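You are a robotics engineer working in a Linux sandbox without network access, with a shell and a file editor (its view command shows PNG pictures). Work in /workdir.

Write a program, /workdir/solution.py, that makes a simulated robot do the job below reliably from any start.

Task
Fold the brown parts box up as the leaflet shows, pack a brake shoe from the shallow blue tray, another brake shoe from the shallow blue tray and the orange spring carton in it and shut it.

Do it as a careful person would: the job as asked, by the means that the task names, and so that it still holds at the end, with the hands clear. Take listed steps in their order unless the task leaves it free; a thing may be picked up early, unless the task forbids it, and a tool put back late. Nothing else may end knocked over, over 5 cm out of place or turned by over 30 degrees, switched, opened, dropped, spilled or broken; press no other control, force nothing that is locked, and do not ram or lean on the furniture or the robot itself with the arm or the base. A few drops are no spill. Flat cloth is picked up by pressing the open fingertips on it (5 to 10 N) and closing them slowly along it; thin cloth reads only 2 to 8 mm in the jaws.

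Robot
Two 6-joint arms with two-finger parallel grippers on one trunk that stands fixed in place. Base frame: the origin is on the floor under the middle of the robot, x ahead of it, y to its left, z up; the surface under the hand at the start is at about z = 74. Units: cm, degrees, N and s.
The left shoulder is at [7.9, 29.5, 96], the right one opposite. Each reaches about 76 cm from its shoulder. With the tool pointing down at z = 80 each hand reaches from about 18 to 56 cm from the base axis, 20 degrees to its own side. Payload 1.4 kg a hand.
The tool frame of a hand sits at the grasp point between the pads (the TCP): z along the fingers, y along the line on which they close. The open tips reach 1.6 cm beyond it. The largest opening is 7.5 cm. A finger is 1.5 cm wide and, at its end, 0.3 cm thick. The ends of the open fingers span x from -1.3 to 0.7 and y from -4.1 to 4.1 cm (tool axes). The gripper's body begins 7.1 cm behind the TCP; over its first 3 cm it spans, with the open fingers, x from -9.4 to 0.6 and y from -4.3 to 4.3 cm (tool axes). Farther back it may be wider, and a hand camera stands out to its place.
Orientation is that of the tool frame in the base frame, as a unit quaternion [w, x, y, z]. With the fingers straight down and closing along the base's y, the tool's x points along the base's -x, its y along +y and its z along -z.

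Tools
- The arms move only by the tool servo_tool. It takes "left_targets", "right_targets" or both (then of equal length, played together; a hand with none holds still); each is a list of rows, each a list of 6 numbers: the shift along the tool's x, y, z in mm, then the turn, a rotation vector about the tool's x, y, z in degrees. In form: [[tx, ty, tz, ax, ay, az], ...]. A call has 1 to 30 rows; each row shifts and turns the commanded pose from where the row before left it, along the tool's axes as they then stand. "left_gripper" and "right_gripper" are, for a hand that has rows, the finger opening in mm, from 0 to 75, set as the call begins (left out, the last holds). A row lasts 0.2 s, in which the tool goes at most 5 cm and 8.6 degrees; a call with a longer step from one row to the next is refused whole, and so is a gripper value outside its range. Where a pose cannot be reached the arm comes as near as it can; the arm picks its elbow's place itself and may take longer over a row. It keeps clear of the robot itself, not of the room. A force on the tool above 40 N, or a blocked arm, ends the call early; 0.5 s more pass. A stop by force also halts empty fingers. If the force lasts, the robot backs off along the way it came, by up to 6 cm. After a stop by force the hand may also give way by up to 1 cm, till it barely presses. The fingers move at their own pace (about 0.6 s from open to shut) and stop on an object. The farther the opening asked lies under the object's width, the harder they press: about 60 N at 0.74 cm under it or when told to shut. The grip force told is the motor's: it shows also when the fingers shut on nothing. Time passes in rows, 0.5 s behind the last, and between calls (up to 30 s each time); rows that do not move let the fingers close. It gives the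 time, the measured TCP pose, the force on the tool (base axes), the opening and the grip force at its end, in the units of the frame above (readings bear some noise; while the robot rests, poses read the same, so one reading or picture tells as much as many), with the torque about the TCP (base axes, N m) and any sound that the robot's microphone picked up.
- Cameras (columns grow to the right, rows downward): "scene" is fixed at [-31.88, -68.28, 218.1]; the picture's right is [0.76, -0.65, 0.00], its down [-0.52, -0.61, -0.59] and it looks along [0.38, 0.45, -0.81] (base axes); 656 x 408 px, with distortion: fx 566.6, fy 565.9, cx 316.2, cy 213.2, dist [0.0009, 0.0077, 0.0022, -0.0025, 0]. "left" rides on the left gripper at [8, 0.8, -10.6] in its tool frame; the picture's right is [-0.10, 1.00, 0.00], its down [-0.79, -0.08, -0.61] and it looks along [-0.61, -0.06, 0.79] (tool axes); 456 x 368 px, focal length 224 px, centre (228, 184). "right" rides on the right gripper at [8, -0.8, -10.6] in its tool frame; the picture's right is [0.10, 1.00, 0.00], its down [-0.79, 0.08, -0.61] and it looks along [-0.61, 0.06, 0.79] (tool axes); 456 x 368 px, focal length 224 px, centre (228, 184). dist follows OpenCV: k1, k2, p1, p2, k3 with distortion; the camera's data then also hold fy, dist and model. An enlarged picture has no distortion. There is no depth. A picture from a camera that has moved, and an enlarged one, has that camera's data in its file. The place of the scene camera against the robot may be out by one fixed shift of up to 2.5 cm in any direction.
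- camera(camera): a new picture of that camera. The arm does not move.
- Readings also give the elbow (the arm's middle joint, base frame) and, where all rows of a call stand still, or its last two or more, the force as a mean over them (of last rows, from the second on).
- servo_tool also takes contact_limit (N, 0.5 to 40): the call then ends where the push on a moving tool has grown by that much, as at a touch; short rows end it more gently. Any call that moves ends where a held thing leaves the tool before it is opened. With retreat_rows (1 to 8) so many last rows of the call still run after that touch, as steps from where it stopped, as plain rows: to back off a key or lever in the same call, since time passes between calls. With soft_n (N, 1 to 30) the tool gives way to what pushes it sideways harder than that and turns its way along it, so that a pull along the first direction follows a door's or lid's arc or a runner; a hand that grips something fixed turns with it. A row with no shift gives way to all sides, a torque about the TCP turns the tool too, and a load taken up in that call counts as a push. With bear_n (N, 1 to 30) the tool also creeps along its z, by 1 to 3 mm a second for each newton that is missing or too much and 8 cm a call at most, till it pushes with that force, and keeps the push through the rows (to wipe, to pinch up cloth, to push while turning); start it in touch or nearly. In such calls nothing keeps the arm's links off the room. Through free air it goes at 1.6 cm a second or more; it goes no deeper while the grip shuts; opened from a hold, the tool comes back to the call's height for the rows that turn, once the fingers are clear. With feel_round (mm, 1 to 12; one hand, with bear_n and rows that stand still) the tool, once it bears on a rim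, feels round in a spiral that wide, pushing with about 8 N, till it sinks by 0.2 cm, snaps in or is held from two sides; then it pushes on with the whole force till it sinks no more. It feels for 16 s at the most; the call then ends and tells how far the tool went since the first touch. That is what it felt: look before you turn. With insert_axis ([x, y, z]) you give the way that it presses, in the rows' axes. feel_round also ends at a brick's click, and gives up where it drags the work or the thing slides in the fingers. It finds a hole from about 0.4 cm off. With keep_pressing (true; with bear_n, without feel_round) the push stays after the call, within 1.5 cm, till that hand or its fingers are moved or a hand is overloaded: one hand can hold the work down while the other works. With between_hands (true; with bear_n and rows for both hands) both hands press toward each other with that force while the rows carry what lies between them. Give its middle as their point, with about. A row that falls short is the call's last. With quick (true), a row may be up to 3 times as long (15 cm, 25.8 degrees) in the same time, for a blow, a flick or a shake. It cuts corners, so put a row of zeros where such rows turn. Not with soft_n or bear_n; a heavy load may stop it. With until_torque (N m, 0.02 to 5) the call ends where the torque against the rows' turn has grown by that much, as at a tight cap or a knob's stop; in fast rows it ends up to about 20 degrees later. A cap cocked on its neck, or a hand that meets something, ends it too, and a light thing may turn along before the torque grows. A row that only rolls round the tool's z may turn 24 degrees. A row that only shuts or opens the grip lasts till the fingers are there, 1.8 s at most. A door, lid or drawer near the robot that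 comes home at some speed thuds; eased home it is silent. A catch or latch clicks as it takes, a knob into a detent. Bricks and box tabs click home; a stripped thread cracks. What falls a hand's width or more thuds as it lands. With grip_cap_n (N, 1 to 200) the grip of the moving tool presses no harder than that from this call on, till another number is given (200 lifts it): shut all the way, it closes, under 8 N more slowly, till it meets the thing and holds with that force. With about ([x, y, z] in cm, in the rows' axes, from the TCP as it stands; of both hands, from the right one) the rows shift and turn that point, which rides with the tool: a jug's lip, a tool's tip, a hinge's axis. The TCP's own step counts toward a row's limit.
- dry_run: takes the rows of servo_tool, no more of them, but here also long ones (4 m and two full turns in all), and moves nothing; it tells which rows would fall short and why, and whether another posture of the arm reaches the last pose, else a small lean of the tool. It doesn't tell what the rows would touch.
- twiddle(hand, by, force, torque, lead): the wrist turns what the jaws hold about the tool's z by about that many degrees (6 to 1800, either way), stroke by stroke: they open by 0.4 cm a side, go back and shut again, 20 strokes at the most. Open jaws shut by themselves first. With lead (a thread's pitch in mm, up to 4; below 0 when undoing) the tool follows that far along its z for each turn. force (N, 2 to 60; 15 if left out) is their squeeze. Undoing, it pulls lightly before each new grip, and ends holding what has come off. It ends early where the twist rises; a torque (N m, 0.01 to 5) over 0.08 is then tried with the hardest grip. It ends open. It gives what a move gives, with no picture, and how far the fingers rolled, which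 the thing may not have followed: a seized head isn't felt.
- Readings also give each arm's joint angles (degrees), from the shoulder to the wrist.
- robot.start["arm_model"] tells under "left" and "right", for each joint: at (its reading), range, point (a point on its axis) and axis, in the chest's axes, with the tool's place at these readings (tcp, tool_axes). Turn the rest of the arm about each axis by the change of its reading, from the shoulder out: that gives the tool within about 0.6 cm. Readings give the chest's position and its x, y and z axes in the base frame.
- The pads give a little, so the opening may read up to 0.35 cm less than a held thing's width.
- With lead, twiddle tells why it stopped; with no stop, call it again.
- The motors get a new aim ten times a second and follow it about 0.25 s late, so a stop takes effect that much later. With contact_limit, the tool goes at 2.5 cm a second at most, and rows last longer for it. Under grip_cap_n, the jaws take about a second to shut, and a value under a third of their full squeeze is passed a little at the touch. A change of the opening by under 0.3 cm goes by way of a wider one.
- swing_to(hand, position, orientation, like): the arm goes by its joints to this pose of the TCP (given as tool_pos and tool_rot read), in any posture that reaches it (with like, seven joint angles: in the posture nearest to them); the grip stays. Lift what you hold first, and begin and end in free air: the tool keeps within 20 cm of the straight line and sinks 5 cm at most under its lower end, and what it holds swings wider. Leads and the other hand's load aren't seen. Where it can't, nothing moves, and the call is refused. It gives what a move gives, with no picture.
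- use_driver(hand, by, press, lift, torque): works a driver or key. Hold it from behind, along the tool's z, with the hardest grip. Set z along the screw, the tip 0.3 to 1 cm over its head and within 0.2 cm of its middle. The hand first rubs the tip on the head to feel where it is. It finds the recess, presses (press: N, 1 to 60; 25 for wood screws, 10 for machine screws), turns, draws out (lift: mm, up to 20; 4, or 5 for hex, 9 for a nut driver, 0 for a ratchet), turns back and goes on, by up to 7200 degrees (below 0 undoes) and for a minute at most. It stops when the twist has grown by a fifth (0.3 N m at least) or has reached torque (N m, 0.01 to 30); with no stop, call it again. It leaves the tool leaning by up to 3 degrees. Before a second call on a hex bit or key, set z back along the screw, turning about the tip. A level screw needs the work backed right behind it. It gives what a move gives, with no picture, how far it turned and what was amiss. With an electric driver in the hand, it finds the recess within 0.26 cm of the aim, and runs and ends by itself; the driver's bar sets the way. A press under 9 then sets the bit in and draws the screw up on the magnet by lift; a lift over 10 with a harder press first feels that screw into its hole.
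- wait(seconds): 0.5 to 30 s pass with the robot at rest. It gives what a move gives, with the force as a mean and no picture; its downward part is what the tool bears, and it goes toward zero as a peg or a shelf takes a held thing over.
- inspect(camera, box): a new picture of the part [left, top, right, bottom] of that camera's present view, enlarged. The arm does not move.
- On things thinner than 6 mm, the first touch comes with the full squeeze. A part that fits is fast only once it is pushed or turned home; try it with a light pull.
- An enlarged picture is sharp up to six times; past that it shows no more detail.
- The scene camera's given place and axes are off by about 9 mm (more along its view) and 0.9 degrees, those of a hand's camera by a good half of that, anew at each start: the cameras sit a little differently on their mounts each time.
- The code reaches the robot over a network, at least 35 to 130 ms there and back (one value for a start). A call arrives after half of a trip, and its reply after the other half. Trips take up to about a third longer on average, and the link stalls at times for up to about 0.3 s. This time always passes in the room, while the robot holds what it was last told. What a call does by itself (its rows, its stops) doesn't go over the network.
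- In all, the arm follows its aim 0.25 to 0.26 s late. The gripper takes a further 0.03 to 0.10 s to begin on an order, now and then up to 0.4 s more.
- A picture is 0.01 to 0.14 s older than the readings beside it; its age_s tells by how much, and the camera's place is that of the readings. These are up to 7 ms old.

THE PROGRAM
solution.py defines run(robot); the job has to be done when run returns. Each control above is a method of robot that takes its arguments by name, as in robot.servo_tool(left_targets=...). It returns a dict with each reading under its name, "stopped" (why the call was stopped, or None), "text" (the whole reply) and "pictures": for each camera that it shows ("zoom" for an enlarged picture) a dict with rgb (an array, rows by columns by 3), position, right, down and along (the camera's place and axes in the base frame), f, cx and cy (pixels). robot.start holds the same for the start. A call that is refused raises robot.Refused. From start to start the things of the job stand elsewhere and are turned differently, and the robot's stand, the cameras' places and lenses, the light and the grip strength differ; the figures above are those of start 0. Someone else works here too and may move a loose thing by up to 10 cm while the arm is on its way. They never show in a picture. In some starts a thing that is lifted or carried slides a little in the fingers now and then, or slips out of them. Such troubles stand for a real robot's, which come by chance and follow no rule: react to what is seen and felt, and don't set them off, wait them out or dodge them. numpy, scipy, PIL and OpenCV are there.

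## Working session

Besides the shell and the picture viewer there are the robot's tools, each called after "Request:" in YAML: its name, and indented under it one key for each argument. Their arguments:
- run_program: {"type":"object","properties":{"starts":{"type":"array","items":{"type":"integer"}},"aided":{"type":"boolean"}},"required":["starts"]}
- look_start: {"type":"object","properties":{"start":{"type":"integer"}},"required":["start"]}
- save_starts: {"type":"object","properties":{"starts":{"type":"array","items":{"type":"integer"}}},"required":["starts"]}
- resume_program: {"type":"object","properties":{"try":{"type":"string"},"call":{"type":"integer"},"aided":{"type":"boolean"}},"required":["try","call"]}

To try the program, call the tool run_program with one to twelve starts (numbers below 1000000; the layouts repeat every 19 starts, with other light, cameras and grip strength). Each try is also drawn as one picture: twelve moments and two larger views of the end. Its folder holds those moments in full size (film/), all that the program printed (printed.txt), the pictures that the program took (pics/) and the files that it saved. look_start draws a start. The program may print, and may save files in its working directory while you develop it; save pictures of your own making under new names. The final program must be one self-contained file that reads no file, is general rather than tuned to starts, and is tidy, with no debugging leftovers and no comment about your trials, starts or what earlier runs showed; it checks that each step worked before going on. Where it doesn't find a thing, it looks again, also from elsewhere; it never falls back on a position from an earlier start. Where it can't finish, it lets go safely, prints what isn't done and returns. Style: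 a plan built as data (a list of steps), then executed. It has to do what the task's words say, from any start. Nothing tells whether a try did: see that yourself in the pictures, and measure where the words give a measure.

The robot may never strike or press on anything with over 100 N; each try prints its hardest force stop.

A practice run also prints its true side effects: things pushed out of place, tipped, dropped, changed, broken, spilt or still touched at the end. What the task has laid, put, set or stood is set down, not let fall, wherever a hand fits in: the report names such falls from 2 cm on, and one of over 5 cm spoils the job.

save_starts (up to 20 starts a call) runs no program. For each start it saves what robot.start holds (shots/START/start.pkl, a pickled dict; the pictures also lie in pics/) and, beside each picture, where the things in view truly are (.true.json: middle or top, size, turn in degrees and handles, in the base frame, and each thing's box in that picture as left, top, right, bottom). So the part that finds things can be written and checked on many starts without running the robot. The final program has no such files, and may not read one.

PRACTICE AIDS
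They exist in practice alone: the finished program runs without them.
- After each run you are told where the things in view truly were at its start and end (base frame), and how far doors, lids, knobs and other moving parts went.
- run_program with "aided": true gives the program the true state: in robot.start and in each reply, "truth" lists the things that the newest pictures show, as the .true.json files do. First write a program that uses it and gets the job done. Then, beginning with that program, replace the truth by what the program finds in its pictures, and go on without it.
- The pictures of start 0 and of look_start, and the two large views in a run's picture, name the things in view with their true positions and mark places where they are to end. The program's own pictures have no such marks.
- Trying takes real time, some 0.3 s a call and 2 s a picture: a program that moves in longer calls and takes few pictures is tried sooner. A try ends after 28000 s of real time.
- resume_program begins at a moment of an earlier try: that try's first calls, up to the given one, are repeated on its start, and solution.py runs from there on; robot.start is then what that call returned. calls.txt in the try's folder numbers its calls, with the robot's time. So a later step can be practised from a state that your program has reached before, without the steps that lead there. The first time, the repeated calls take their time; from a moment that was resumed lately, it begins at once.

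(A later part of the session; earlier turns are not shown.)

Request:
run_program:
  starts: [38,42,49,53,56,47]
  aided: true

```text
start 38: the program crashed; ended at 8 s after 5 calls; force stops 0; side effects: none; picture: runs/089_start38/film.png
truly, at the start (base frame, cm): brown parts box middle [37.0, 21.0, 74.1], turned 15.0 degrees; brake shoe middle [42.2, -13.1, 75.4], turned -86.0 degrees; brown parts box inside top [37.0, 21.2, 74.3], turned 15.0 degrees; brake shoe middle [32.7, -13.1, 75.4], turned -93.0 degrees; orange spring carton middle [23.2, -13.2, 75.4], turned -93.0 degrees; shallow blue tray middle [32.7, -13.1, 74.5], turned -89.0 degrees; brown parts box left side middle [25.2, 18.0, 74.1], turned to 0.0 degrees (shut 90.0, open 0.0); brown parts box left front ear middle [28.2, 6.6, 74.1], turned to -0.0 degrees (shut 90.0, open 0.0); brown parts box inner wall middle [41.4, 4.1, 74.1], turned to -0.0 degrees (shut 90.0, open 0.0); brown parts box front wall middle [40.0, 9.7, 74.1], turned to -0.0 degrees (shut 90.0, open 0.0); brown parts box wall top middle [40.7, 6.9, 74.1], turned to -0.0 degrees (shut 90.0, open 0.0); brown parts box left back ear middle [22.3, 29.3, 74.1], turned to 0.0 degrees (shut 90.0, open 0.0); brown parts box back wall middle [34.1, 32.4, 74.1], turned to -0.0 degrees (shut 90.0, open 0.0); brown parts box right side middle [48.9, 24.1, 74.1], turned to 0.0 degrees (shut 90.0, open 0.0); brown parts box right front ear middle [51.8, 12.7, 74.1], turned to -0.0 degrees (shut 90.0, open 0.0); brown parts box right back ear middle [45.9, 35.4, 74.1], turned to 0.0 degrees (shut 90.0, open 0.0)
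truly, at the end (base frame, cm): brown parts box middle [37.0, 21.0, 74.1], turned 15.0 degrees; brake shoe middle [42.2, -13.1, 75.4], turned -86.0 degrees; brown parts box inside top [37.0, 21.2, 74.3], turned 15.0 degrees; brake shoe middle [32.7, -13.1, 75.4], turned -93.0 degrees; orange spring carton middle [23.2, -13.2, 75.4], turned -93.0 degrees; shallow blue tray middle [32.7, -13.1, 74.5], turned -89.0 degrees; brown parts box back wall middle [34.1, 32.4, 74.1], turned to -0.0 degrees (shut 90.0, open 0.0); brown parts box left back ear middle [22.3, 29.3, 74.1], turned to 0.0 degrees (shut 90.0, open 0.0); brown parts box lid middle [31.3, 43.2, 74.1], turned to 0.0 degrees (shut 90.0, open 0.0); brown parts box left lid wing middle [20.4, 40.7, 74.1], turned to 0.0 degrees (shut 90.0, open 0.0); green t-shirt middle [30.5, -48.3, 79.3], its own corners (two of the hem, then the upper outer ends) [[37.1, -47.4, 74.6], [35.9, -44.8, 74.5], [39.2, -48.5, 74.5], [32.7, -37.7, 79.8]], the middle of its top edge [27.3, -44.6, 84.7], 11% lying open; brown parts box right back ear middle [45.9, 35.4, 74.1], turned to 0.0 degrees (shut 90.0, open 0.0); brown parts box left side middle [25.2, 18.0, 74.1], turned to 0.0 degrees (shut 90.0, open 0.0); brown parts box right lid wing middle [42.0, 46.4, 74.1], turned to 0.0 degrees (shut 90.0, open 0.0); brown parts box lid flap middle [28.6, 53.6, 74.1], turned to 0.0 degrees (shut 90.0, open 0.0); brown parts box right side middle [48.9, 24.1, 74.1], turned to 0.0 degrees (shut 90.0, open 0.0)
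truly, parts that move: brown parts box left side turns from 90 (shut) to 0 (open) degrees: 0 at the start, 0 to 0 on the way, 0 at the end; brown parts box left front ear turns from 90 (shut) to 0 (open) degrees: -0 at the start, -0 to -0 on the way, -0 at the end; brown parts box inner wall turns from 90 (shut) to 0 (open) degrees: -0 at the start, -0 to -0 on the way, -0 at the end; brown parts box front wall turns from 90 (shut) to 0 (open) degrees: -0 at the start, -0 to -0 on the way, -0 at the end; brown parts box wall top turns from 90 (shut) to 0 (open) degrees: -0 at the start, -0 to -0 on the way, -0 at the end; brown parts box left back ear turns from 90 (shut) to 0 (open) degrees: 0 at the start, 0 to 0 on the way, 0 at the end; brown parts box back wall turns from 90 (shut) to 0 (open) degrees: -0 at the start, -0 to -0 on the way, -0 at the end; brown parts box right side turns from 90 (shut) to 0 (open) degrees: 0 at the start, 0 to 0 on the way, 0 at the end
Traceback (most recent call last):
  File "solution.py", line 1773, in run
    if not carry_out(bench,what,step): spy.say('FAILED',what); break
           ~~~~~~~~~^^^^^^^^^^^^^^^^^
  File "solution.py", line 1666, in carry_out
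    step.act()
    ~~~~~~~~^^
  File "solution.py", line 887, in act
    if len(views) > 1 and self.match(views):
                          ~~~~~~~~~~^^^^^^^
  File "solution.py", line 904, in match
    return self.bench.sight.fit(views, doubts)
           ~~~~~~~~~~~~~~~~~~~~^^^^^^^^^^^^^^^
  File "solution.py", line 1751, in fit
    spy.say('  look' if ok else '  LOOK FAILED',v[:3],'' if t is None else 'e%s'%e[:3],*['%s=%.0f'%(SHORT[STATE[i]],v[i])+('(%+.0f)'%e[i] if abs(e[i])>1.5 else '') for i in ch],'q%.2f,%.2f,%d'%s.quality)
    ~~~~~~~^^^^^^^^^^^^^^^^^^^^^^^^^^^^^^^^^^^^^^^^^^^^^^^^^^^^^^^^^^^^^^^^^^^^^^^^^^^^^^^^^^^^^^^^^^^^^^^^^^^^^^^^^^^^^^^^^^^^^^^^^^^^^^^^^^^^^^^^^^^^^^^^^^^^^^^^^^^^^^^^^^^^^^^^^^^^^^^^^^^^^^^^^^^^^^^^
  File "solution.py", line 1698, in say
    print('[%d]'%self.n,*[round(x,2) if isinstance(x,float) else x for x in a],file=self.log,flush=True)
    ~~~~~^^^^^^^^^^^^^^^^^^^^^^^^^^^^^^^^^^^^^^^^^^^^^^^^^^^^^^^^^^^^^^^^^^^^^^^^^^^^^^^^^^^^^^^^^^^^^^^
TypeError: print() got an unexpected keyword argument 'file'

During handling of the above exception, another exception occurred:

Traceback (most recent call last):
  File "solution.py", line 1776, in run
    except Exception: spy.say(traceback.format_exc()[-900:])
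                      ~~~~~~~^^^^^^^^^^^^^^^^^^^^^^^^^^^^^^^
  File "solution.py", line 1698, in say
    print('[%d]'%self.n,*[round(x,2) if isinstance(x,float) else x for x in a],file=self.log,flush=True)
    ~~~~~^^^^^^^^^^^^^^^^^^^^^^^^^^^^^^^^^^^^^^^^^^^^^^^^^^^^^^^^^^^^^^^^^^^^^^^^^^^^^^^^^^^^^^^^^^^^^^^
TypeError: print() got an unexpected keyword argument 'file'

start 42: the program crashed; ended at 9 s after 5 calls; force stops 0; side effects: none; picture: runs/089_start42/film.png
truly, at the start (base frame, cm): brown parts box middle [35.9, 16.4, 74.1], turned -12.0 degrees; brake shoe middle [27.2, -23.4, 75.4], turned 88.0 degrees; brown parts box inside top [36.0, 16.6, 74.3], turned -12.0 degrees; brake shoe middle [36.7, -24.3, 75.4], turned 81.0 degrees; orange spring carton middle [46.1, -25.1, 75.4], turned 81.0 degrees; green t-shirt middle [30.5, -53.3, 79.3], its own corners (two of the hem, then the upper outer ends) [[37.1, -52.4, 74.6], [35.9, -49.8, 74.5], [39.2, -53.5, 74.5], [32.7, -42.7, 79.8]], the middle of its top edge [27.3, -49.6, 84.7], 11% lying open; brown parts box front wall middle [33.6, 4.9, 74.1], turned to -0.0 degrees (shut 90.0, open 0.0); brown parts box left side middle [24.0, 18.9, 74.1], turned to 0.0 degrees (shut 90.0, open 0.0); brown parts box left front ear middle [21.6, 7.4, 74.1], turned to -0.0 degrees (shut 90.0, open 0.0); brown parts box wall top middle [33.0, 2.1, 74.1], turned to -0.0 degrees (shut 90.0, open 0.0); brown parts box inner wall middle [32.4, -0.7, 74.1], turned to -0.0 degrees (shut 90.0, open 0.0); brown parts box back wall middle [38.3, 27.9, 74.1], turned to -0.0 degrees (shut 90.0, open 0.0); brown parts box right side middle [47.9, 13.9, 74.1], turned to 0.0 degrees (shut 90.0, open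 0.0); brown parts box left back ear middle [26.4, 30.3, 74.1], turned to 0.0 degrees (shut 90.0, open 0.0); brown parts box right front ear middle [45.5, 2.4, 74.1], turned to -0.0 degrees (shut 90.0, open 0.0); large white tub middle [43.5, -54.0, 78.2], turned -90.0 degrees
truly, at the end (base frame, cm): brown parts box middle [35.9, 16.4, 74.1], turned -12.0 degrees; brake shoe middle [27.2, -23.4, 75.4], turned 88.0 degrees; brown parts box inside top [36.0, 16.6, 74.3], turned -12.0 degrees; brake shoe middle [36.7, -24.3, 75.4], turned 81.0 degrees; orange spring carton middle [46.1, -25.1, 75.4], turned 81.0 degrees; shallow blue tray middle [36.6, -24.3, 74.5], turned 85.0 degrees; brown parts box left back ear middle [26.4, 30.3, 74.1], turned to 0.0 degrees (shut 90.0, open 0.0); brown parts box left lid wing middle [29.7, 41.4, 74.1], turned to 0.0 degrees (shut 90.0, open 0.0); brown parts box back wall middle [38.3, 27.9, 74.1], turned to -0.0 degrees (shut 90.0, open 0.0); brown parts box lid middle [40.6, 38.9, 74.1], turned to 0.0 degrees (shut 90.0, open 0.0); brown parts box left side middle [24.0, 18.9, 74.1], turned to 0.0 degrees (shut 90.0, open 0.0); brown parts box lid flap middle [42.7, 49.4, 74.1], turned to 0.0 degrees (shut 90.0, open 0.0); brown parts box inner wall middle [32.4, -0.7, 74.1], turned to -0.0 degrees (shut 90.0, open 0.0); brown parts box right lid wing middle [51.6, 36.9, 74.1], turned to 0.0 degrees (shut 90.0, open 0.0); brown parts box right back ear middle [50.2, 25.4, 74.1], turned to 0.0 degrees (shut 90.0, open 0.0); green t-shirt middle [30.5, -53.3, 79.3], its own corners (two of the hem, then the upper outer ends) [[37.1, -52.4, 74.6], [35.9, -49.8, 74.5], [39.2, -53.5, 74.5], [32.7, -42.7, 79.8]], the middle of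 its top edge [27.3, -49.6, 84.7], 11% lying open
truly, parts that move: brown parts box front wall turns from 90 (shut) to 0 (open) degrees: -0 at the start, -0 to -0 on the way, -0 at the end; brown parts box left side turns from 90 (shut) to 0 (open) degrees: 0 at the start, 0 to 0 on the way, 0 at the end; brown parts box left front ear turns from 90 (shut) to 0 (open) degrees: -0 at the start, -0 to -0 on the way, -0 at the end; brown parts box wall top turns from 90 (shut) to 0 (open) degrees: -0 at the start, -0 to -0 on the way, -0 at the end; brown parts box inner wall turns from 90 (shut) to 0 (open) degrees: -0 at the start, -0 to -0 on the way, -0 at the end; brown parts box back wall turns from 90 (shut) to 0 (open) degrees: -0 at the start, -0 to -0 on the way, -0 at the end; brown parts box right side turns from 90 (shut) to 0 (open) degrees: 0 at the start, 0 to 0 on the way, 0 at the end; brown parts box left back ear turns from 90 (shut) to 0 (open) degrees: 0 at the start, 0 to 0 on the way, 0 at the end
Traceback (most recent call last):
  File "solution.py", line 1773, in run
    if not carry_out(bench,what,step): spy.say('FAILED',what); break
           ~~~~~~~~~^^^^^^^^^^^^^^^^^
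  File "solution.py", line 1666, in carry_out
    step.act()
    ~~~~~~~~^^
  File "solution.py", line 887, in act
    if len(views) > 1 and self.match(views):
                          ~~~~~~~~~~^^^^^^^
  File "solution.py", line 904, in match
    return self.bench.sight.fit(views, doubts)
           ~~~~~~~~~~~~~~~~~~~~^^^^^^^^^^^^^^^
  File "solution.py", line 1751, in fit
    spy.say('  look' if ok else '  LOOK FAILED',v[:3],'' if t is None else 'e%s'%e[:3],*['%s=%.0f'%(SHORT[STATE[i]],v[i])+('(%+.0f)'%e[i] if abs(e[i])>1.5 else '') for i in ch],'q%.2f,%.2f,%d'%s.quality)
    ~~~~~~~^^^^^^^^^^^^^^^^^^^^^^^^^^^^^^^^^^^^^^^^^^^^^^^^^^^^^^^^^^^^^^^^^^^^^^^^^^^^^^^^^^^^^^^^^^^^^^^^^^^^^^^^^^^^^^^^^^^^^^^^^^^^^^^^^^^^^^^^^^^^^^^^^^^^^^^^^^^^^^^^^^^^^^^^^^^^^^^^^^^^^^^^^^^^^^^^
  File "solution.py", line 1698, in say
    print('[%d]'%self.n,*[round(x,2) if isinstance(x,float) else x for x in a],file=self.log,flush=True)
    ~~~~~^^^^^^^^^^^^^^^^^^^^^^^^^^^^^^^^^^^^^^^^^^^^^^^^^^^^^^^^^^^^^^^^^^^^^^^^^^^^^^^^^^^^^^^^^^^^^^^
TypeError: print() got an unexpected keyword argument 'file'

During handling of the above exception, another exception occurred:

Traceback (most recent call last):
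  File "solution.py", line 1776, in run
    except Exception: spy.say(traceback.format_exc()[-900:])
                      ~~~~~~~^^^^^^^^^^^^^^^^^^^^^^^^^^^^^^^
  File "solution.py", line 1698, in say
    print('[%d]'%self.n,*[round(x,2) if isinstance(x,float) else x for x in a],file=self.log,flush=True)
    ~~~~~^^^^^^^^^^^^^^^^^^^^^^^^^^^^^^^^^^^^^^^^^^^^^^^^^^^^^^^^^^^^^^^^^^^^^^^^^^^^^^^^^^^^^^^^^^^^^^^
TypeError: print() got an unexpected keyword argument 'file'

start 49: the program crashed; ended at 8 s after 5 calls; force stops 0; side effects: none; picture: runs/089_start49/film.png
truly, at the start (base frame, cm): brown parts box middle [45.2, 24.8, 74.1], turned 31.0 degrees; brake shoe middle [47.0, -11.4, 75.4], turned -106.0 degrees; brown parts box inside top [45.1, 25.0, 74.3], turned 31.0 degrees; brake shoe middle [56.3, -13.4, 75.4], turned -99.0 degrees; orange spring carton middle [37.7, -9.4, 75.4], turned -106.0 degrees; green t-shirt middle [45.5, -48.3, 79.3], its own corners (two of the hem, then the upper outer ends) [[52.1, -47.4, 74.6], [50.9, -44.8, 74.5], [54.2, -48.5, 74.5], [47.7, -37.7, 79.8]], the middle of its top edge [42.3, -44.6, 84.7], 11% lying open; brown parts box left side middle [34.8, 18.5, 74.1], turned to 0.0 degrees (shut 90.0, open 0.0); brown parts box left front ear middle [40.9, 8.5, 74.1], turned to -0.0 degrees (shut 90.0, open 0.0); brown parts box left back ear middle [28.7, 28.4, 74.1], turned to 0.0 degrees (shut 90.0, open 0.0); large white tub middle [58.5, -49.0, 78.2], turned -90.0 degrees; brown parts box front wall middle [51.3, 14.8, 74.1], turned to -0.0 degrees (shut 90.0, open 0.0); brown parts box back wall middle [39.1, 34.9, 74.1], turned to -0.0 degrees (shut 90.0, open 0.0); brown parts box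 wall top middle [52.8, 12.4, 74.1], turned to -0.0 degrees (shut 90.0, open 0.0); brown parts box inner wall middle [54.3, 10.0, 74.1], turned to -0.0 degrees (shut 90.0, open 0.0); brown parts box left lid wing middle [23.5, 38.9, 74.1], turned to 0.0 degrees (shut 90.0, open 0.0); red t-shirt middle [69.3, -48.4, 79.3], its own corners (two of the hem, then the upper outer ends) [[68.4, -41.9, 74.6], [65.8, -43.1, 74.5], [69.5, -39.8, 74.5], [58.7, -46.3, 79.8]], the middle of its top edge [65.6, -51.7, 84.7], 11% lying open
truly, at the end (base frame, cm): brown parts box middle [45.2, 24.8, 74.1], turned 31.0 degrees; brake shoe middle [47.0, -11.4, 75.4], turned -106.0 degrees; brown parts box inside top [45.1, 25.0, 74.3], turned 31.0 degrees; brake shoe middle [56.3, -13.4, 75.4], turned -99.0 degrees; orange spring carton middle [37.7, -9.4, 75.4], turned -106.0 degrees; brown parts box left back ear middle [28.7, 28.4, 74.1], turned to 0.0 degrees (shut 90.0, open 0.0); brown parts box left lid wing middle [23.5, 38.9, 74.1], turned to 0.0 degrees (shut 90.0, open 0.0); brown parts box back wall middle [39.1, 34.9, 74.1], turned to -0.0 degrees (shut 90.0, open 0.0); brown parts box lid middle [33.3, 44.4, 74.1], turned to -0.0 degrees (shut 90.0, open 0.0); brown parts box left side middle [34.8, 18.5, 74.1], turned to 0.0 degrees (shut 90.0, open 0.0); shallow blue tray middle [47.0, -11.4, 74.5], turned -102.0 degrees; brown parts box lid flap middle [27.6, 53.6, 74.1], turned to 0.0 degrees (shut 90.0, open 0.0); brown parts box right lid wing middle [42.6, 50.5, 74.1], turned to 0.0 degrees (shut 90.0, open 0.0); brown parts box right back ear middle [49.5, 41.2, 74.1], turned to 0.0 degrees (shut 90.0, open 0.0); green t-shirt middle [45.5, -48.3, 79.3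], its own corners (two of the hem, then the upper outer ends) [[52.1, -47.4, 74.6], [50.9, -44.8, 74.5], [54.2, -48.5, 74.5], [47.7, -37.7, 79.8]], the middle of its top edge [42.3, -44.6, 84.7], 11% lying open; brown parts box right side middle [55.6, 31.2, 74.1], turned to 0.0 degrees (shut 90.0, open 0.0)
truly, parts that move: brown parts box left side turns from 90 (shut) to 0 (open) degrees: 0 at the start, 0 to 0 on the way, 0 at the end; brown parts box left front ear turns from 90 (shut) to 0 (open) degrees: -0 at the start, -0 to -0 on the way, -0 at the end; brown parts box left back ear turns from 90 (shut) to 0 (open) degrees: 0 at the start, 0 to 0 on the way, 0 at the end; brown parts box front wall turns from 90 (shut) to 0 (open) degrees: -0 at the start, -0 to -0 on the way, -0 at the end; brown parts box back wall turns from 90 (shut) to 0 (open) degrees: -0 at the start, -0 to -0 on the way, -0 at the end; brown parts box wall top turns from 90 (shut) to 0 (open) degrees: -0 at the start, -0 to -0 on the way, -0 at the end; brown parts box inner wall turns from 90 (shut) to 0 (open) degrees: -0 at the start, -0 to -0 on the way, -0 at the end; brown parts box left lid wing turns from 90 (shut) to 0 (open) degrees: 0 at the start, 0 to 0 on the way, 0 at the end
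Traceback (most recent call last):
  File "solution.py", line 1773, in run
    if not carry_out(bench,what,step): spy.say('FAILED',what); break
           ~~~~~~~~~^^^^^^^^^^^^^^^^^
  File "solution.py", line 1666, in carry_out
    step.act()
    ~~~~~~~~^^
  File "solution.py", line 887, in act
    if len(views) > 1 and self.match(views):
                          ~~~~~~~~~~^^^^^^^
  File "solution.py", line 904, in match
    return self.bench.sight.fit(views, doubts)
           ~~~~~~~~~~~~~~~~~~~~^^^^^^^^^^^^^^^
  File "solution.py", line 1751, in fit
    spy.say('  look' if ok else '  LOOK FAILED',v[:3],'' if t is None else 'e%s'%e[:3],*['%s=%.0f'%(SHORT[STATE[i]],v[i])+('(%+.0f)'%e[i] if abs(e[i])>1.5 else '') for i in ch],'q%.2f,%.2f,%d'%s.quality)
    ~~~~~~~^^^^^^^^^^^^^^^^^^^^^^^^^^^^^^^^^^^^^^^^^^^^^^^^^^^^^^^^^^^^^^^^^^^^^^^^^^^^^^^^^^^^^^^^^^^^^^^^^^^^^^^^^^^^^^^^^^^^^^^^^^^^^^^^^^^^^^^^^^^^^^^^^^^^^^^^^^^^^^^^^^^^^^^^^^^^^^^^^^^^^^^^^^^^^^^^
  File "solution.py", line 1698, in say
    print('[%d]'%self.n,*[round(x,2) if isinstance(x,float) else x for x in a],file=self.log,flush=True)
    ~~~~~^^^^^^^^^^^^^^^^^^^^^^^^^^^^^^^^^^^^^^^^^^^^^^^^^^^^^^^^^^^^^^^^^^^^^^^^^^^^^^^^^^^^^^^^^^^^^^^
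TypeError: print() got an unexpected keyword argument 'file'

During handling of the above exception, another exception occurred:

Traceback (most recent call last):
  File "solution.py", line 1776, in run
    except Exception: spy.say(traceback.format_exc()[-900:])
                      ~~~~~~~^^^^^^^^^^^^^^^^^^^^^^^^^^^^^^^
  File "solution.py", line 1698, in say
    print('[%d]'%self.n,*[round(x,2) if isinstance(x,float) else x for x in a],file=self.log,flush=True)
    ~~~~~^^^^^^^^^^^^^^^^^^^^^^^^^^^^^^^^^^^^^^^^^^^^^^^^^^^^^^^^^^^^^^^^^^^^^^^^^^^^^^^^^^^^^^^^^^^^^^^
TypeError: print() got an unexpected keyword argument 'file'

start 53: the program crashed; ended at 8 s after 5 calls; force stops 0; side effects: none; picture: runs/089_start53/film.png
truly, at the start (base frame, cm): brown parts box middle [28.7, 26.6, 74.1], turned 19.0 degrees; brake shoe middle [30.4, -14.8, 75.4], turned -178.0 degrees; brown parts box inside top [28.6, 26.8, 74.3], turned 19.0 degrees; brake shoe middle [31.4, -24.2, 75.4], turned -171.0 degrees; orange spring carton middle [29.4, -5.4, 75.4], turned -178.0 degrees; shallow blue tray middle [30.4, -14.8, 74.5], turned -174.0 degrees; brown parts box front wall middle [32.5, 15.5, 74.1], turned to -0.0 degrees (shut 90.0, open 0.0); brown parts box right side middle [40.2, 30.6, 74.1], turned to 0.0 degrees (shut 90.0, open 0.0); brown parts box wall top middle [33.5, 12.8, 74.1], turned to -0.0 degrees (shut 90.0, open 0.0); brown parts box right front ear middle [44.0, 19.5, 74.1], turned to -0.0 degrees (shut 90.0, open 0.0); brown parts box inner wall middle [34.4, 10.1, 74.1], turned to 0.0 degrees (shut 90.0, open 0.0); brown parts box back wall middle [24.8, 37.7, 74.1], turned to -0.0 degrees (shut 90.0, open 0.0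); brown parts box left side middle [17.1, 22.6, 74.1], turned to 0.0 degrees (shut 90.0, open 0.0); brown parts box left front ear middle [21.0, 11.5, 74.1], turned to -0.0 degrees (shut 90.0, open 0.0); brown parts box right back ear middle [36.4, 41.7, 74.1], turned to 0.0 degrees (shut 90.0, open 0.0); box leaflet middle [65.4, 17.6, 87.3], turned -79.0 degrees
truly, at the end (base frame, cm): brown parts box middle [28.7, 26.6, 74.1], turned 19.0 degrees; brake shoe middle [30.4, -14.8, 75.4], turned -178.0 degrees; brown parts box inside top [28.6, 26.8, 74.3], turned 19.0 degrees; brake shoe middle [31.4, -24.2, 75.4], turned -171.0 degrees; orange spring carton middle [29.4, -5.4, 75.4], turned -178.0 degrees; shallow blue tray middle [30.4, -14.8, 74.5], turned -174.0 degrees; brown parts box back wall middle [24.8, 37.7, 74.1], turned to -0.0 degrees (shut 90.0, open 0.0); brown parts box right back ear middle [36.4, 41.7, 74.1], turned to 0.0 degrees (shut 90.0, open 0.0); brown parts box right side middle [40.2, 30.6, 74.1], turned to 0.0 degrees (shut 90.0, open 0.0); green t-shirt middle [30.5, -48.3, 79.3], its own corners (two of the hem, then the upper outer ends) [[37.1, -47.4, 74.6], [35.9, -44.8, 74.5], [39.2, -48.5, 74.5], [32.7, -37.7, 79.8]], the middle of its top edge [27.3, -44.6, 84.7], 11% lying open; brown parts box lid middle [21.2, 48.3, 74.1], turned to -0.0 degrees (shut 90.0, open 0.0); brown parts box left side middle [17.1, 22.6, 74.1], turned to 0.0 degrees (shut 90.0, open 0.0); brown parts box right lid wing middle [31.6, 52.3, 74.1], turned to 0.0 degrees (shut 90.0, open 0.0); brown parts box front wall middle [32.5, 15.5, 74.1], turned to -0.0 degrees (shut 90.0, open 0.0); brown parts box right front ear middle [44.0, 19.5, 74.1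], turned to -0.0 degrees (shut 90.0, open 0.0); brown parts box wall top middle [33.5, 12.8, 74.1], turned to -0.0 degrees (shut 90.0, open 0.0)
truly, parts that move: brown parts box front wall turns from 90 (shut) to 0 (open) degrees: -0 at the start, -0 to -0 on the way, -0 at the end; brown parts box right side turns from 90 (shut) to 0 (open) degrees: 0 at the start, 0 to 0 on the way, 0 at the end; brown parts box wall top turns from 90 (shut) to 0 (open) degrees: -0 at the start, -0 to -0 on the way, -0 at the end; brown parts box right front ear turns from 90 (shut) to 0 (open) degrees: -0 at the start, -0 to -0 on the way, -0 at the end; brown parts box inner wall turns from 90 (shut) to 0 (open) degrees: 0 at the start, 0 to 0 on the way, 0 at the end; brown parts box back wall turns from 90 (shut) to 0 (open) degrees: -0 at the start, -0 to -0 on the way, -0 at the end; brown parts box left side turns from 90 (shut) to 0 (open) degrees: 0 at the start, 0 to 0 on the way, 0 at the end; brown parts box left front ear turns from 90 (shut) to 0 (open) degrees: -0 at the start, -0 to -0 on the way, -0 at the end
Traceback (most recent call last):
  File "solution.py", line 1773, in run
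    if not carry_out(bench,what,step): spy.say('FAILED',what); break
           ~~~~~~~~~^^^^^^^^^^^^^^^^^
  File "solution.py", line 1666, in carry_out
    step.act()
    ~~~~~~~~^^
  File "solution.py", line 887, in act
    if len(views) > 1 and self.match(views):
                          ~~~~~~~~~~^^^^^^^
  File "solution.py", line 904, in match
    return self.bench.sight.fit(views, doubts)
           ~~~~~~~~~~~~~~~~~~~~^^^^^^^^^^^^^^^
  File "solution.py", line 1751, in fit
    spy.say('  look' if ok else '  LOOK FAILED',v[:3],'' if t is None else 'e%s'%e[:3],*['%s=%.0f'%(SHORT[STATE[i]],v[i])+('(%+.0f)'%e[i] if abs(e[i])>1.5 else '') for i in ch],'q%.2f,%.2f,%d'%s.quality)
    ~~~~~~~^^^^^^^^^^^^^^^^^^^^^^^^^^^^^^^^^^^^^^^^^^^^^^^^^^^^^^^^^^^^^^^^^^^^^^^^^^^^^^^^^^^^^^^^^^^^^^^^^^^^^^^^^^^^^^^^^^^^^^^^^^^^^^^^^^^^^^^^^^^^^^^^^^^^^^^^^^^^^^^^^^^^^^^^^^^^^^^^^^^^^^^^^^^^^^^^
  File "solution.py", line 1698, in say
    print('[%d]'%self.n,*[round(x,2) if isinstance(x,float) else x for x in a],file=self.log,flush=True)
    ~~~~~^^^^^^^^^^^^^^^^^^^^^^^^^^^^^^^^^^^^^^^^^^^^^^^^^^^^^^^^^^^^^^^^^^^^^^^^^^^^^^^^^^^^^^^^^^^^^^^
TypeError: print() got an unexpected keyword argument 'file'

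During handling of the above exception, another exception occurred:

Traceback (most recent call last):
  File "solution.py", line 1776, in run
    except Exception: spy.say(traceback.format_exc()[-900:])
                      ~~~~~~~^^^^^^^^^^^^^^^^^^^^^^^^^^^^^^^
  File "solution.py", line 1698, in say
    print('[%d]'%self.n,*[round(x,2) if isinstance(x,float) else x for x in a],file=self.log,flush=True)
    ~~~~~^^^^^^^^^^^^^^^^^^^^^^^^^^^^^^^^^^^^^^^^^^^^^^^^^^^^^^^^^^^^^^^^^^^^^^^^^^^^^^^^^^^^^^^^^^^^^^^
TypeError: print() got an unexpected keyword argument 'file'

start 56: the program crashed; ended at 8 s after 5 calls; force stops 0; side effects: none; picture: runs/089_start56/film.png
truly, at the start (base frame, cm): brown parts box middle [40.8, 26.2, 74.1], turned 1.0 degrees; brake shoe middle [54.9, -7.5, 75.4], turned 88.0 degrees; brown parts box inside top [40.8, 26.4, 74.3], turned 1.0 degrees; brake shoe middle [45.4, -7.8, 75.4], turned 95.0 degrees; orange spring carton middle [64.3, -7.2, 75.4], turned 88.0 degrees; green t-shirt middle [40.6, -43.3, 79.3], its own corners (two of the hem, then the upper outer ends) [[47.1, -42.4, 74.6], [45.9, -39.8, 74.5], [49.2, -43.4, 74.5], [42.7, -32.6, 79.8]], the middle of its top edge [37.3, -39.6, 84.7], 11% lying open; brown parts box left side middle [28.6, 25.9, 74.1], turned to 0.0 degrees (shut 90.0, open 0.0); brown parts box left front ear middle [28.9, 14.2, 74.1], turned to -0.0 degrees (shut 90.0, open 0.0); brown parts box front wall middle [41.1, 14.5, 74.1], turned to -0.0 degrees (shut 90.0, open 0.0); brown parts box wall top middle [41.2, 11.6, 74.1], turned to -0.0 degrees (shut 90.0, open 0.0); large white tub middle [53.5, -44.0, 78.2], turned -90.0 degrees; brown parts box left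 back ear middle [28.3, 37.6, 74.1], turned to 0.0 degrees (shut 90.0, open 0.0); brown parts box inner wall middle [41.2, 8.8, 74.1], turned to -0.0 degrees (shut 90.0, open 0.0); brown parts box back wall middle [40.5, 38.0, 74.1], turned to -0.0 degrees (shut 90.0, open 0.0); brown parts box right side middle [53.0, 26.6, 74.1], turned to 0.0 degrees (shut 90.0, open 0.0); brown parts box right front ear middle [53.3, 14.8, 74.1], turned to -0.0 degrees (shut 90.0, open 0.0)
truly, at the end (base frame, cm): brown parts box middle [40.8, 26.2, 74.1], turned 1.0 degrees; brake shoe middle [54.9, -7.5, 75.4], turned 88.0 degrees; brown parts box inside top [40.8, 26.4, 74.3], turned 1.0 degrees; brake shoe middle [45.4, -7.8, 75.4], turned 95.0 degrees; orange spring carton middle [64.3, -7.2, 75.4], turned 88.0 degrees; brown parts box left back ear middle [28.3, 37.6, 74.1], turned to 0.0 degrees (shut 90.0, open 0.0); brown parts box left side middle [28.6, 25.9, 74.1], turned to 0.0 degrees (shut 90.0, open 0.0); brown parts box back wall middle [40.5, 38.0, 74.1], turned to -0.0 degrees (shut 90.0, open 0.0); green t-shirt middle [40.6, -43.3, 79.3], its own corners (two of the hem, then the upper outer ends) [[47.1, -42.4, 74.6], [45.9, -39.8, 74.5], [49.2, -43.4, 74.5], [42.7, -32.6, 79.8]], the middle of its top edge [37.3, -39.6, 84.7], 11% lying open; brown parts box left lid wing middle [29.0, 49.2, 74.1], turned to 0.0 degrees (shut 90.0, open 0.0); brown parts box lid middle [40.2, 49.2, 74.1], turned to 0.0 degrees (shut 90.0, open 0.0); brown parts box left front ear middle [28.9, 14.2, 74.1], turned to -0.0 degrees (shut 90.0, open 0.0); brown parts box front wall middle [41.1, 14.5, 74.1], turned to -0.0 degrees (shut 90.0, open 0.0); brown parts box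 right back ear middle [52.7, 38.2, 74.1], turned to 0.0 degrees (shut 90.0, open 0.0); brown parts box right side middle [53.0, 26.6, 74.1], turned to 0.0 degrees (shut 90.0, open 0.0); brown parts box wall top middle [41.2, 11.6, 74.1], turned to -0.0 degrees (shut 90.0, open 0.0)
truly, parts that move: brown parts box left side turns from 90 (shut) to 0 (open) degrees: 0 at the start, 0 to 0 on the way, 0 at the end; brown parts box left front ear turns from 90 (shut) to 0 (open) degrees: -0 at the start, -0 to -0 on the way, -0 at the end; brown parts box front wall turns from 90 (shut) to 0 (open) degrees: -0 at the start, -0 to -0 on the way, -0 at the end; brown parts box wall top turns from 90 (shut) to 0 (open) degrees: -0 at the start, -0 to -0 on the way, -0 at the end; brown parts box left back ear turns from 90 (shut) to 0 (open) degrees: 0 at the start, 0 to 0 on the way, 0 at the end; brown parts box inner wall turns from 90 (shut) to 0 (open) degrees: -0 at the start, -0 to -0 on the way, -0 at the end; brown parts box back wall turns from 90 (shut) to 0 (open) degrees: -0 at the start, -0 to -0 on the way, -0 at the end; brown parts box right side turns from 90 (shut) to 0 (open) degrees: 0 at the start, 0 to 0 on the way, 0 at the end
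Traceback (most recent call last):
  File "solution.py", line 1773, in run
    if not carry_out(bench,what,step): spy.say('FAILED',what); break
           ~~~~~~~~~^^^^^^^^^^^^^^^^^
  File "solution.py", line 1666, in carry_out
    step.act()
    ~~~~~~~~^^
  File "solution.py", line 887, in act
    if len(views) > 1 and self.match(views):
                          ~~~~~~~~~~^^^^^^^
  File "solution.py", line 904, in match
    return self.bench.sight.fit(views, doubts)
           ~~~~~~~~~~~~~~~~~~~~^^^^^^^^^^^^^^^
  File "solution.py", line 1751, in fit
    spy.say('  look' if ok else '  LOOK FAILED',v[:3],'' if t is None else 'e%s'%e[:3],*['%s=%.0f'%(SHORT[STATE[i]],v[i])+('(%+.0f)'%e[i] if abs(e[i])>1.5 else '') for i in ch],'q%.2f,%.2f,%d'%s.quality)
    ~~~~~~~^^^^^^^^^^^^^^^^^^^^^^^^^^^^^^^^^^^^^^^^^^^^^^^^^^^^^^^^^^^^^^^^^^^^^^^^^^^^^^^^^^^^^^^^^^^^^^^^^^^^^^^^^^^^^^^^^^^^^^^^^^^^^^^^^^^^^^^^^^^^^^^^^^^^^^^^^^^^^^^^^^^^^^^^^^^^^^^^^^^^^^^^^^^^^^^^
  File "solution.py", line 1698, in say
    print('[%d]'%self.n,*[round(x,2) if isinstance(x,float) else x for x in a],file=self.log,flush=True)
    ~~~~~^^^^^^^^^^^^^^^^^^^^^^^^^^^^^^^^^^^^^^^^^^^^^^^^^^^^^^^^^^^^^^^^^^^^^^^^^^^^^^^^^^^^^^^^^^^^^^^
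TypeError: print() got an unexpected keyword argument 'file'

During handling of the above exception, another exception occurred:

Traceback (most recent call last):
  File "solution.py", line 1776, in run
    except Exception: spy.say(traceback.format_exc()[-900:])
                      ~~~~~~~^^^^^^^^^^^^^^^^^^^^^^^^^^^^^^^
  File "solution.py", line 1698, in say
    print('[%d]'%self.n,*[round(x,2) if isinstance(x,float) else x for x in a],file=self.log,flush=True)
    ~~~~~^^^^^^^^^^^^^^^^^^^^^^^^^^^^^^^^^^^^^^^^^^^^^^^^^^^^^^^^^^^^^^^^^^^^^^^^^^^^^^^^^^^^^^^^^^^^^^^
TypeError: print() got an unexpected keyword argument 'file'

start 47: the program crashed; ended at 9 s after 5 calls; force stops 0; side effects: none; picture: runs/089_start47/film.png
truly, at the start (base frame, cm): brown parts box middle [33.6, 25.6, 74.1], turned 12.0 degrees; brake shoe middle [45.1, -12.4, 75.4], turned -81.0 degrees; brown parts box inside top [33.6, 25.8, 74.3], turned 12.0 degrees; brake shoe middle [35.7, -13.5, 75.4], turned -88.0 degrees; green t-shirt middle [30.5, -48.3, 79.3], its own corners (two of the hem, then the upper outer ends) [[37.1, -47.4, 74.6], [35.9, -44.8, 74.5], [39.2, -48.5, 74.5], [32.7, -37.7, 79.8]], the middle of its top edge [27.3, -44.6, 84.7], 11% lying open; large white tub middle [43.5, -49.0, 78.2], turned -90.0 degrees; red t-shirt middle [54.3, -48.4, 79.3], its own corners (two of the hem, then the upper outer ends) [[53.4, -41.9, 74.6], [50.8, -43.1, 74.5], [54.5, -39.8, 74.5], [43.7, -46.3, 79.8]], the middle of its top edge [50.6, -51.7, 84.7], 11% lying open; brown parts box front wall middle [36.1, 14.2, 74.1], turned to -0.0 degrees (shut 90.0, open 0.0); brown parts box left side middle [21.7, 23.0, 74.1], turned to 0.0 degrees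 (shut 90.0, open 0.0); brown parts box wall top middle [36.8, 11.4, 74.1], turned to -0.0 degrees (shut 90.0, open 0.0); brown parts box right side middle [45.6, 28.3, 74.1], turned to 0.0 degrees (shut 90.0, open 0.0); brown parts box back wall middle [31.1, 37.1, 74.1], turned to -0.0 degrees (shut 90.0, open 0.0); brown parts box left front ear middle [24.2, 11.5, 74.1], turned to -0.0 degrees (shut 90.0, open 0.0); brown parts box inner wall middle [37.4, 8.6, 74.1], turned to -0.0 degrees (shut 90.0, open 0.0); brown parts box right front ear middle [48.1, 16.8, 74.1], turned to -0.0 degrees (shut 90.0, open 0.0); brown parts box left back ear middle [19.2, 34.4, 74.1], turned to 0.0 degrees (shut 90.0, open 0.0)
truly, at the end (base frame, cm): brown parts box middle [33.6, 25.6, 74.1], turned 12.0 degrees; brake shoe middle [45.1, -12.4, 75.4], turned -81.0 degrees; brown parts box inside top [33.6, 25.8, 74.3], turned 12.0 degrees; brake shoe middle [35.7, -13.5, 75.4], turned -88.0 degrees; orange spring carton middle [26.3, -14.5, 75.4], turned -88.0 degrees; shallow blue tray middle [35.7, -13.5, 74.5], turned -84.0 degrees; brown parts box back wall middle [31.1, 37.1, 74.1], turned to -0.0 degrees (shut 90.0, open 0.0); brown parts box left back ear middle [19.2, 34.4, 74.1], turned to 0.0 degrees (shut 90.0, open 0.0); brown parts box left side middle [21.7, 23.0, 74.1], turned to 0.0 degrees (shut 90.0, open 0.0); brown parts box lid middle [28.7, 48.0, 74.1], turned to 0.0 degrees (shut 90.0, open 0.0); brown parts box right back ear middle [43.0, 39.7, 74.1], turned to 0.0 degrees (shut 90.0, open 0.0); green t-shirt middle [30.5, -48.3, 79.3], its own corners (two of the hem, then the upper outer ends) [[37.1, -47.4, 74.6], [35.9, -44.8, 74.5], [39.2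, -48.5, 74.5], [32.7, -37.7, 79.8]], the middle of its top edge [27.3, -44.6, 84.7], 11% lying open; brown parts box right side middle [45.6, 28.3, 74.1], turned to 0.0 degrees (shut 90.0, open 0.0); brown parts box left lid wing middle [17.7, 46.0, 74.1], turned to 0.0 degrees (shut 90.0, open 0.0); brown parts box right lid wing middle [39.5, 50.8, 74.1], turned to 0.0 degrees (shut 90.0, open 0.0); brown parts box front wall middle [36.1, 14.2, 74.1], turned to -0.0 degrees (shut 90.0, open 0.0)
truly, parts that move: brown parts box front wall turns from 90 (shut) to 0 (open) degrees: -0 at the start, -0 to -0 on the way, -0 at the end; brown parts box left side turns from 90 (shut) to 0 (open) degrees: 0 at the start, 0 to 0 on the way, 0 at the end; brown parts box wall top turns from 90 (shut) to 0 (open) degrees: -0 at the start, -0 to -0 on the way, -0 at the end; brown parts box right side turns from 90 (shut) to 0 (open) degrees: 0 at the start, 0 to 0 on the way, 0 at the end; brown parts box back wall turns from 90 (shut) to 0 (open) degrees: -0 at the start, -0 to -0 on the way, -0 at the end; brown parts box left front ear turns from 90 (shut) to 0 (open) degrees: -0 at the start, -0 to -0 on the way, -0 at the end; brown parts box inner wall turns from 90 (shut) to 0 (open) degrees: -0 at the start, -0 to -0 on the way, -0 at the end; brown parts box right front ear turns from 90 (shut) to 0 (open) degrees: -0 at the start, -0 to -0 on the way, -0 at the end
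Traceback (most recent call last):
  File "solution.py", line 1773, in run
    if not carry_out(bench,what,step): spy.say('FAILED',what); break
           ~~~~~~~~~^^^^^^^^^^^^^^^^^
  File "solution.py", line 1666, in carry_out
    step.act()
    ~~~~~~~~^^
  File "solution.py", line 887, in act
    if len(views) > 1 and self.match(views):
                          ~~~~~~~~~~^^^^^^^
  File "solution.py", line 904, in match
    return self.bench.sight.fit(views, doubts)
           ~~~~~~~~~~~~~~~~~~~~^^^^^^^^^^^^^^^
  File "solution.py", line 1751, in fit
    spy.say('  look' if ok else '  LOOK FAILED',v[:3],'' if t is None else 'e%s'%e[:3],*['%s=%.0f'%(SHORT[STATE[i]],v[i])+('(%+.0f)'%e[i] if abs(e[i])>1.5 else '') for i in ch],'q%.2f,%.2f,%d'%s.quality)
    ~~~~~~~^^^^^^^^^^^^^^^^^^^^^^^^^^^^^^^^^^^^^^^^^^^^^^^^^^^^^^^^^^^^^^^^^^^^^^^^^^^^^^^^^^^^^^^^^^^^^^^^^^^^^^^^^^^^^^^^^^^^^^^^^^^^^^^^^^^^^^^^^^^^^^^^^^^^^^^^^^^^^^^^^^^^^^^^^^^^^^^^^^^^^^^^^^^^^^^^
  File "solution.py", line 1698, in say
    print('[%d]'%self.n,*[round(x,2) if isinstance(x,float) else x for x in a],file=self.log,flush=True)
    ~~~~~^^^^^^^^^^^^^^^^^^^^^^^^^^^^^^^^^^^^^^^^^^^^^^^^^^^^^^^^^^^^^^^^^^^^^^^^^^^^^^^^^^^^^^^^^^^^^^^
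TypeError: print() got an unexpected keyword argument 'file'

During handling of the above exception, another exception occurred:

Traceback (most recent call last):
  File "solution.py", line 1776, in run
    except Exception: spy.say(traceback.format_exc()[-900:])
                      ~~~~~~~^^^^^^^^^^^^^^^^^^^^^^^^^^^^^^^
  File "solution.py", line 1698, in say
    print('[%d]'%self.n,*[round(x,2) if isinstance(x,float) else x for x in a],file=self.log,flush=True)
    ~~~~~^^^^^^^^^^^^^^^^^^^^^^^^^^^^^^^^^^^^^^^^^^^^^^^^^^^^^^^^^^^^^^^^^^^^^^^^^^^^^^^^^^^^^^^^^^^^^^^
TypeError: print() got an unexpected keyword argument 'file'
```

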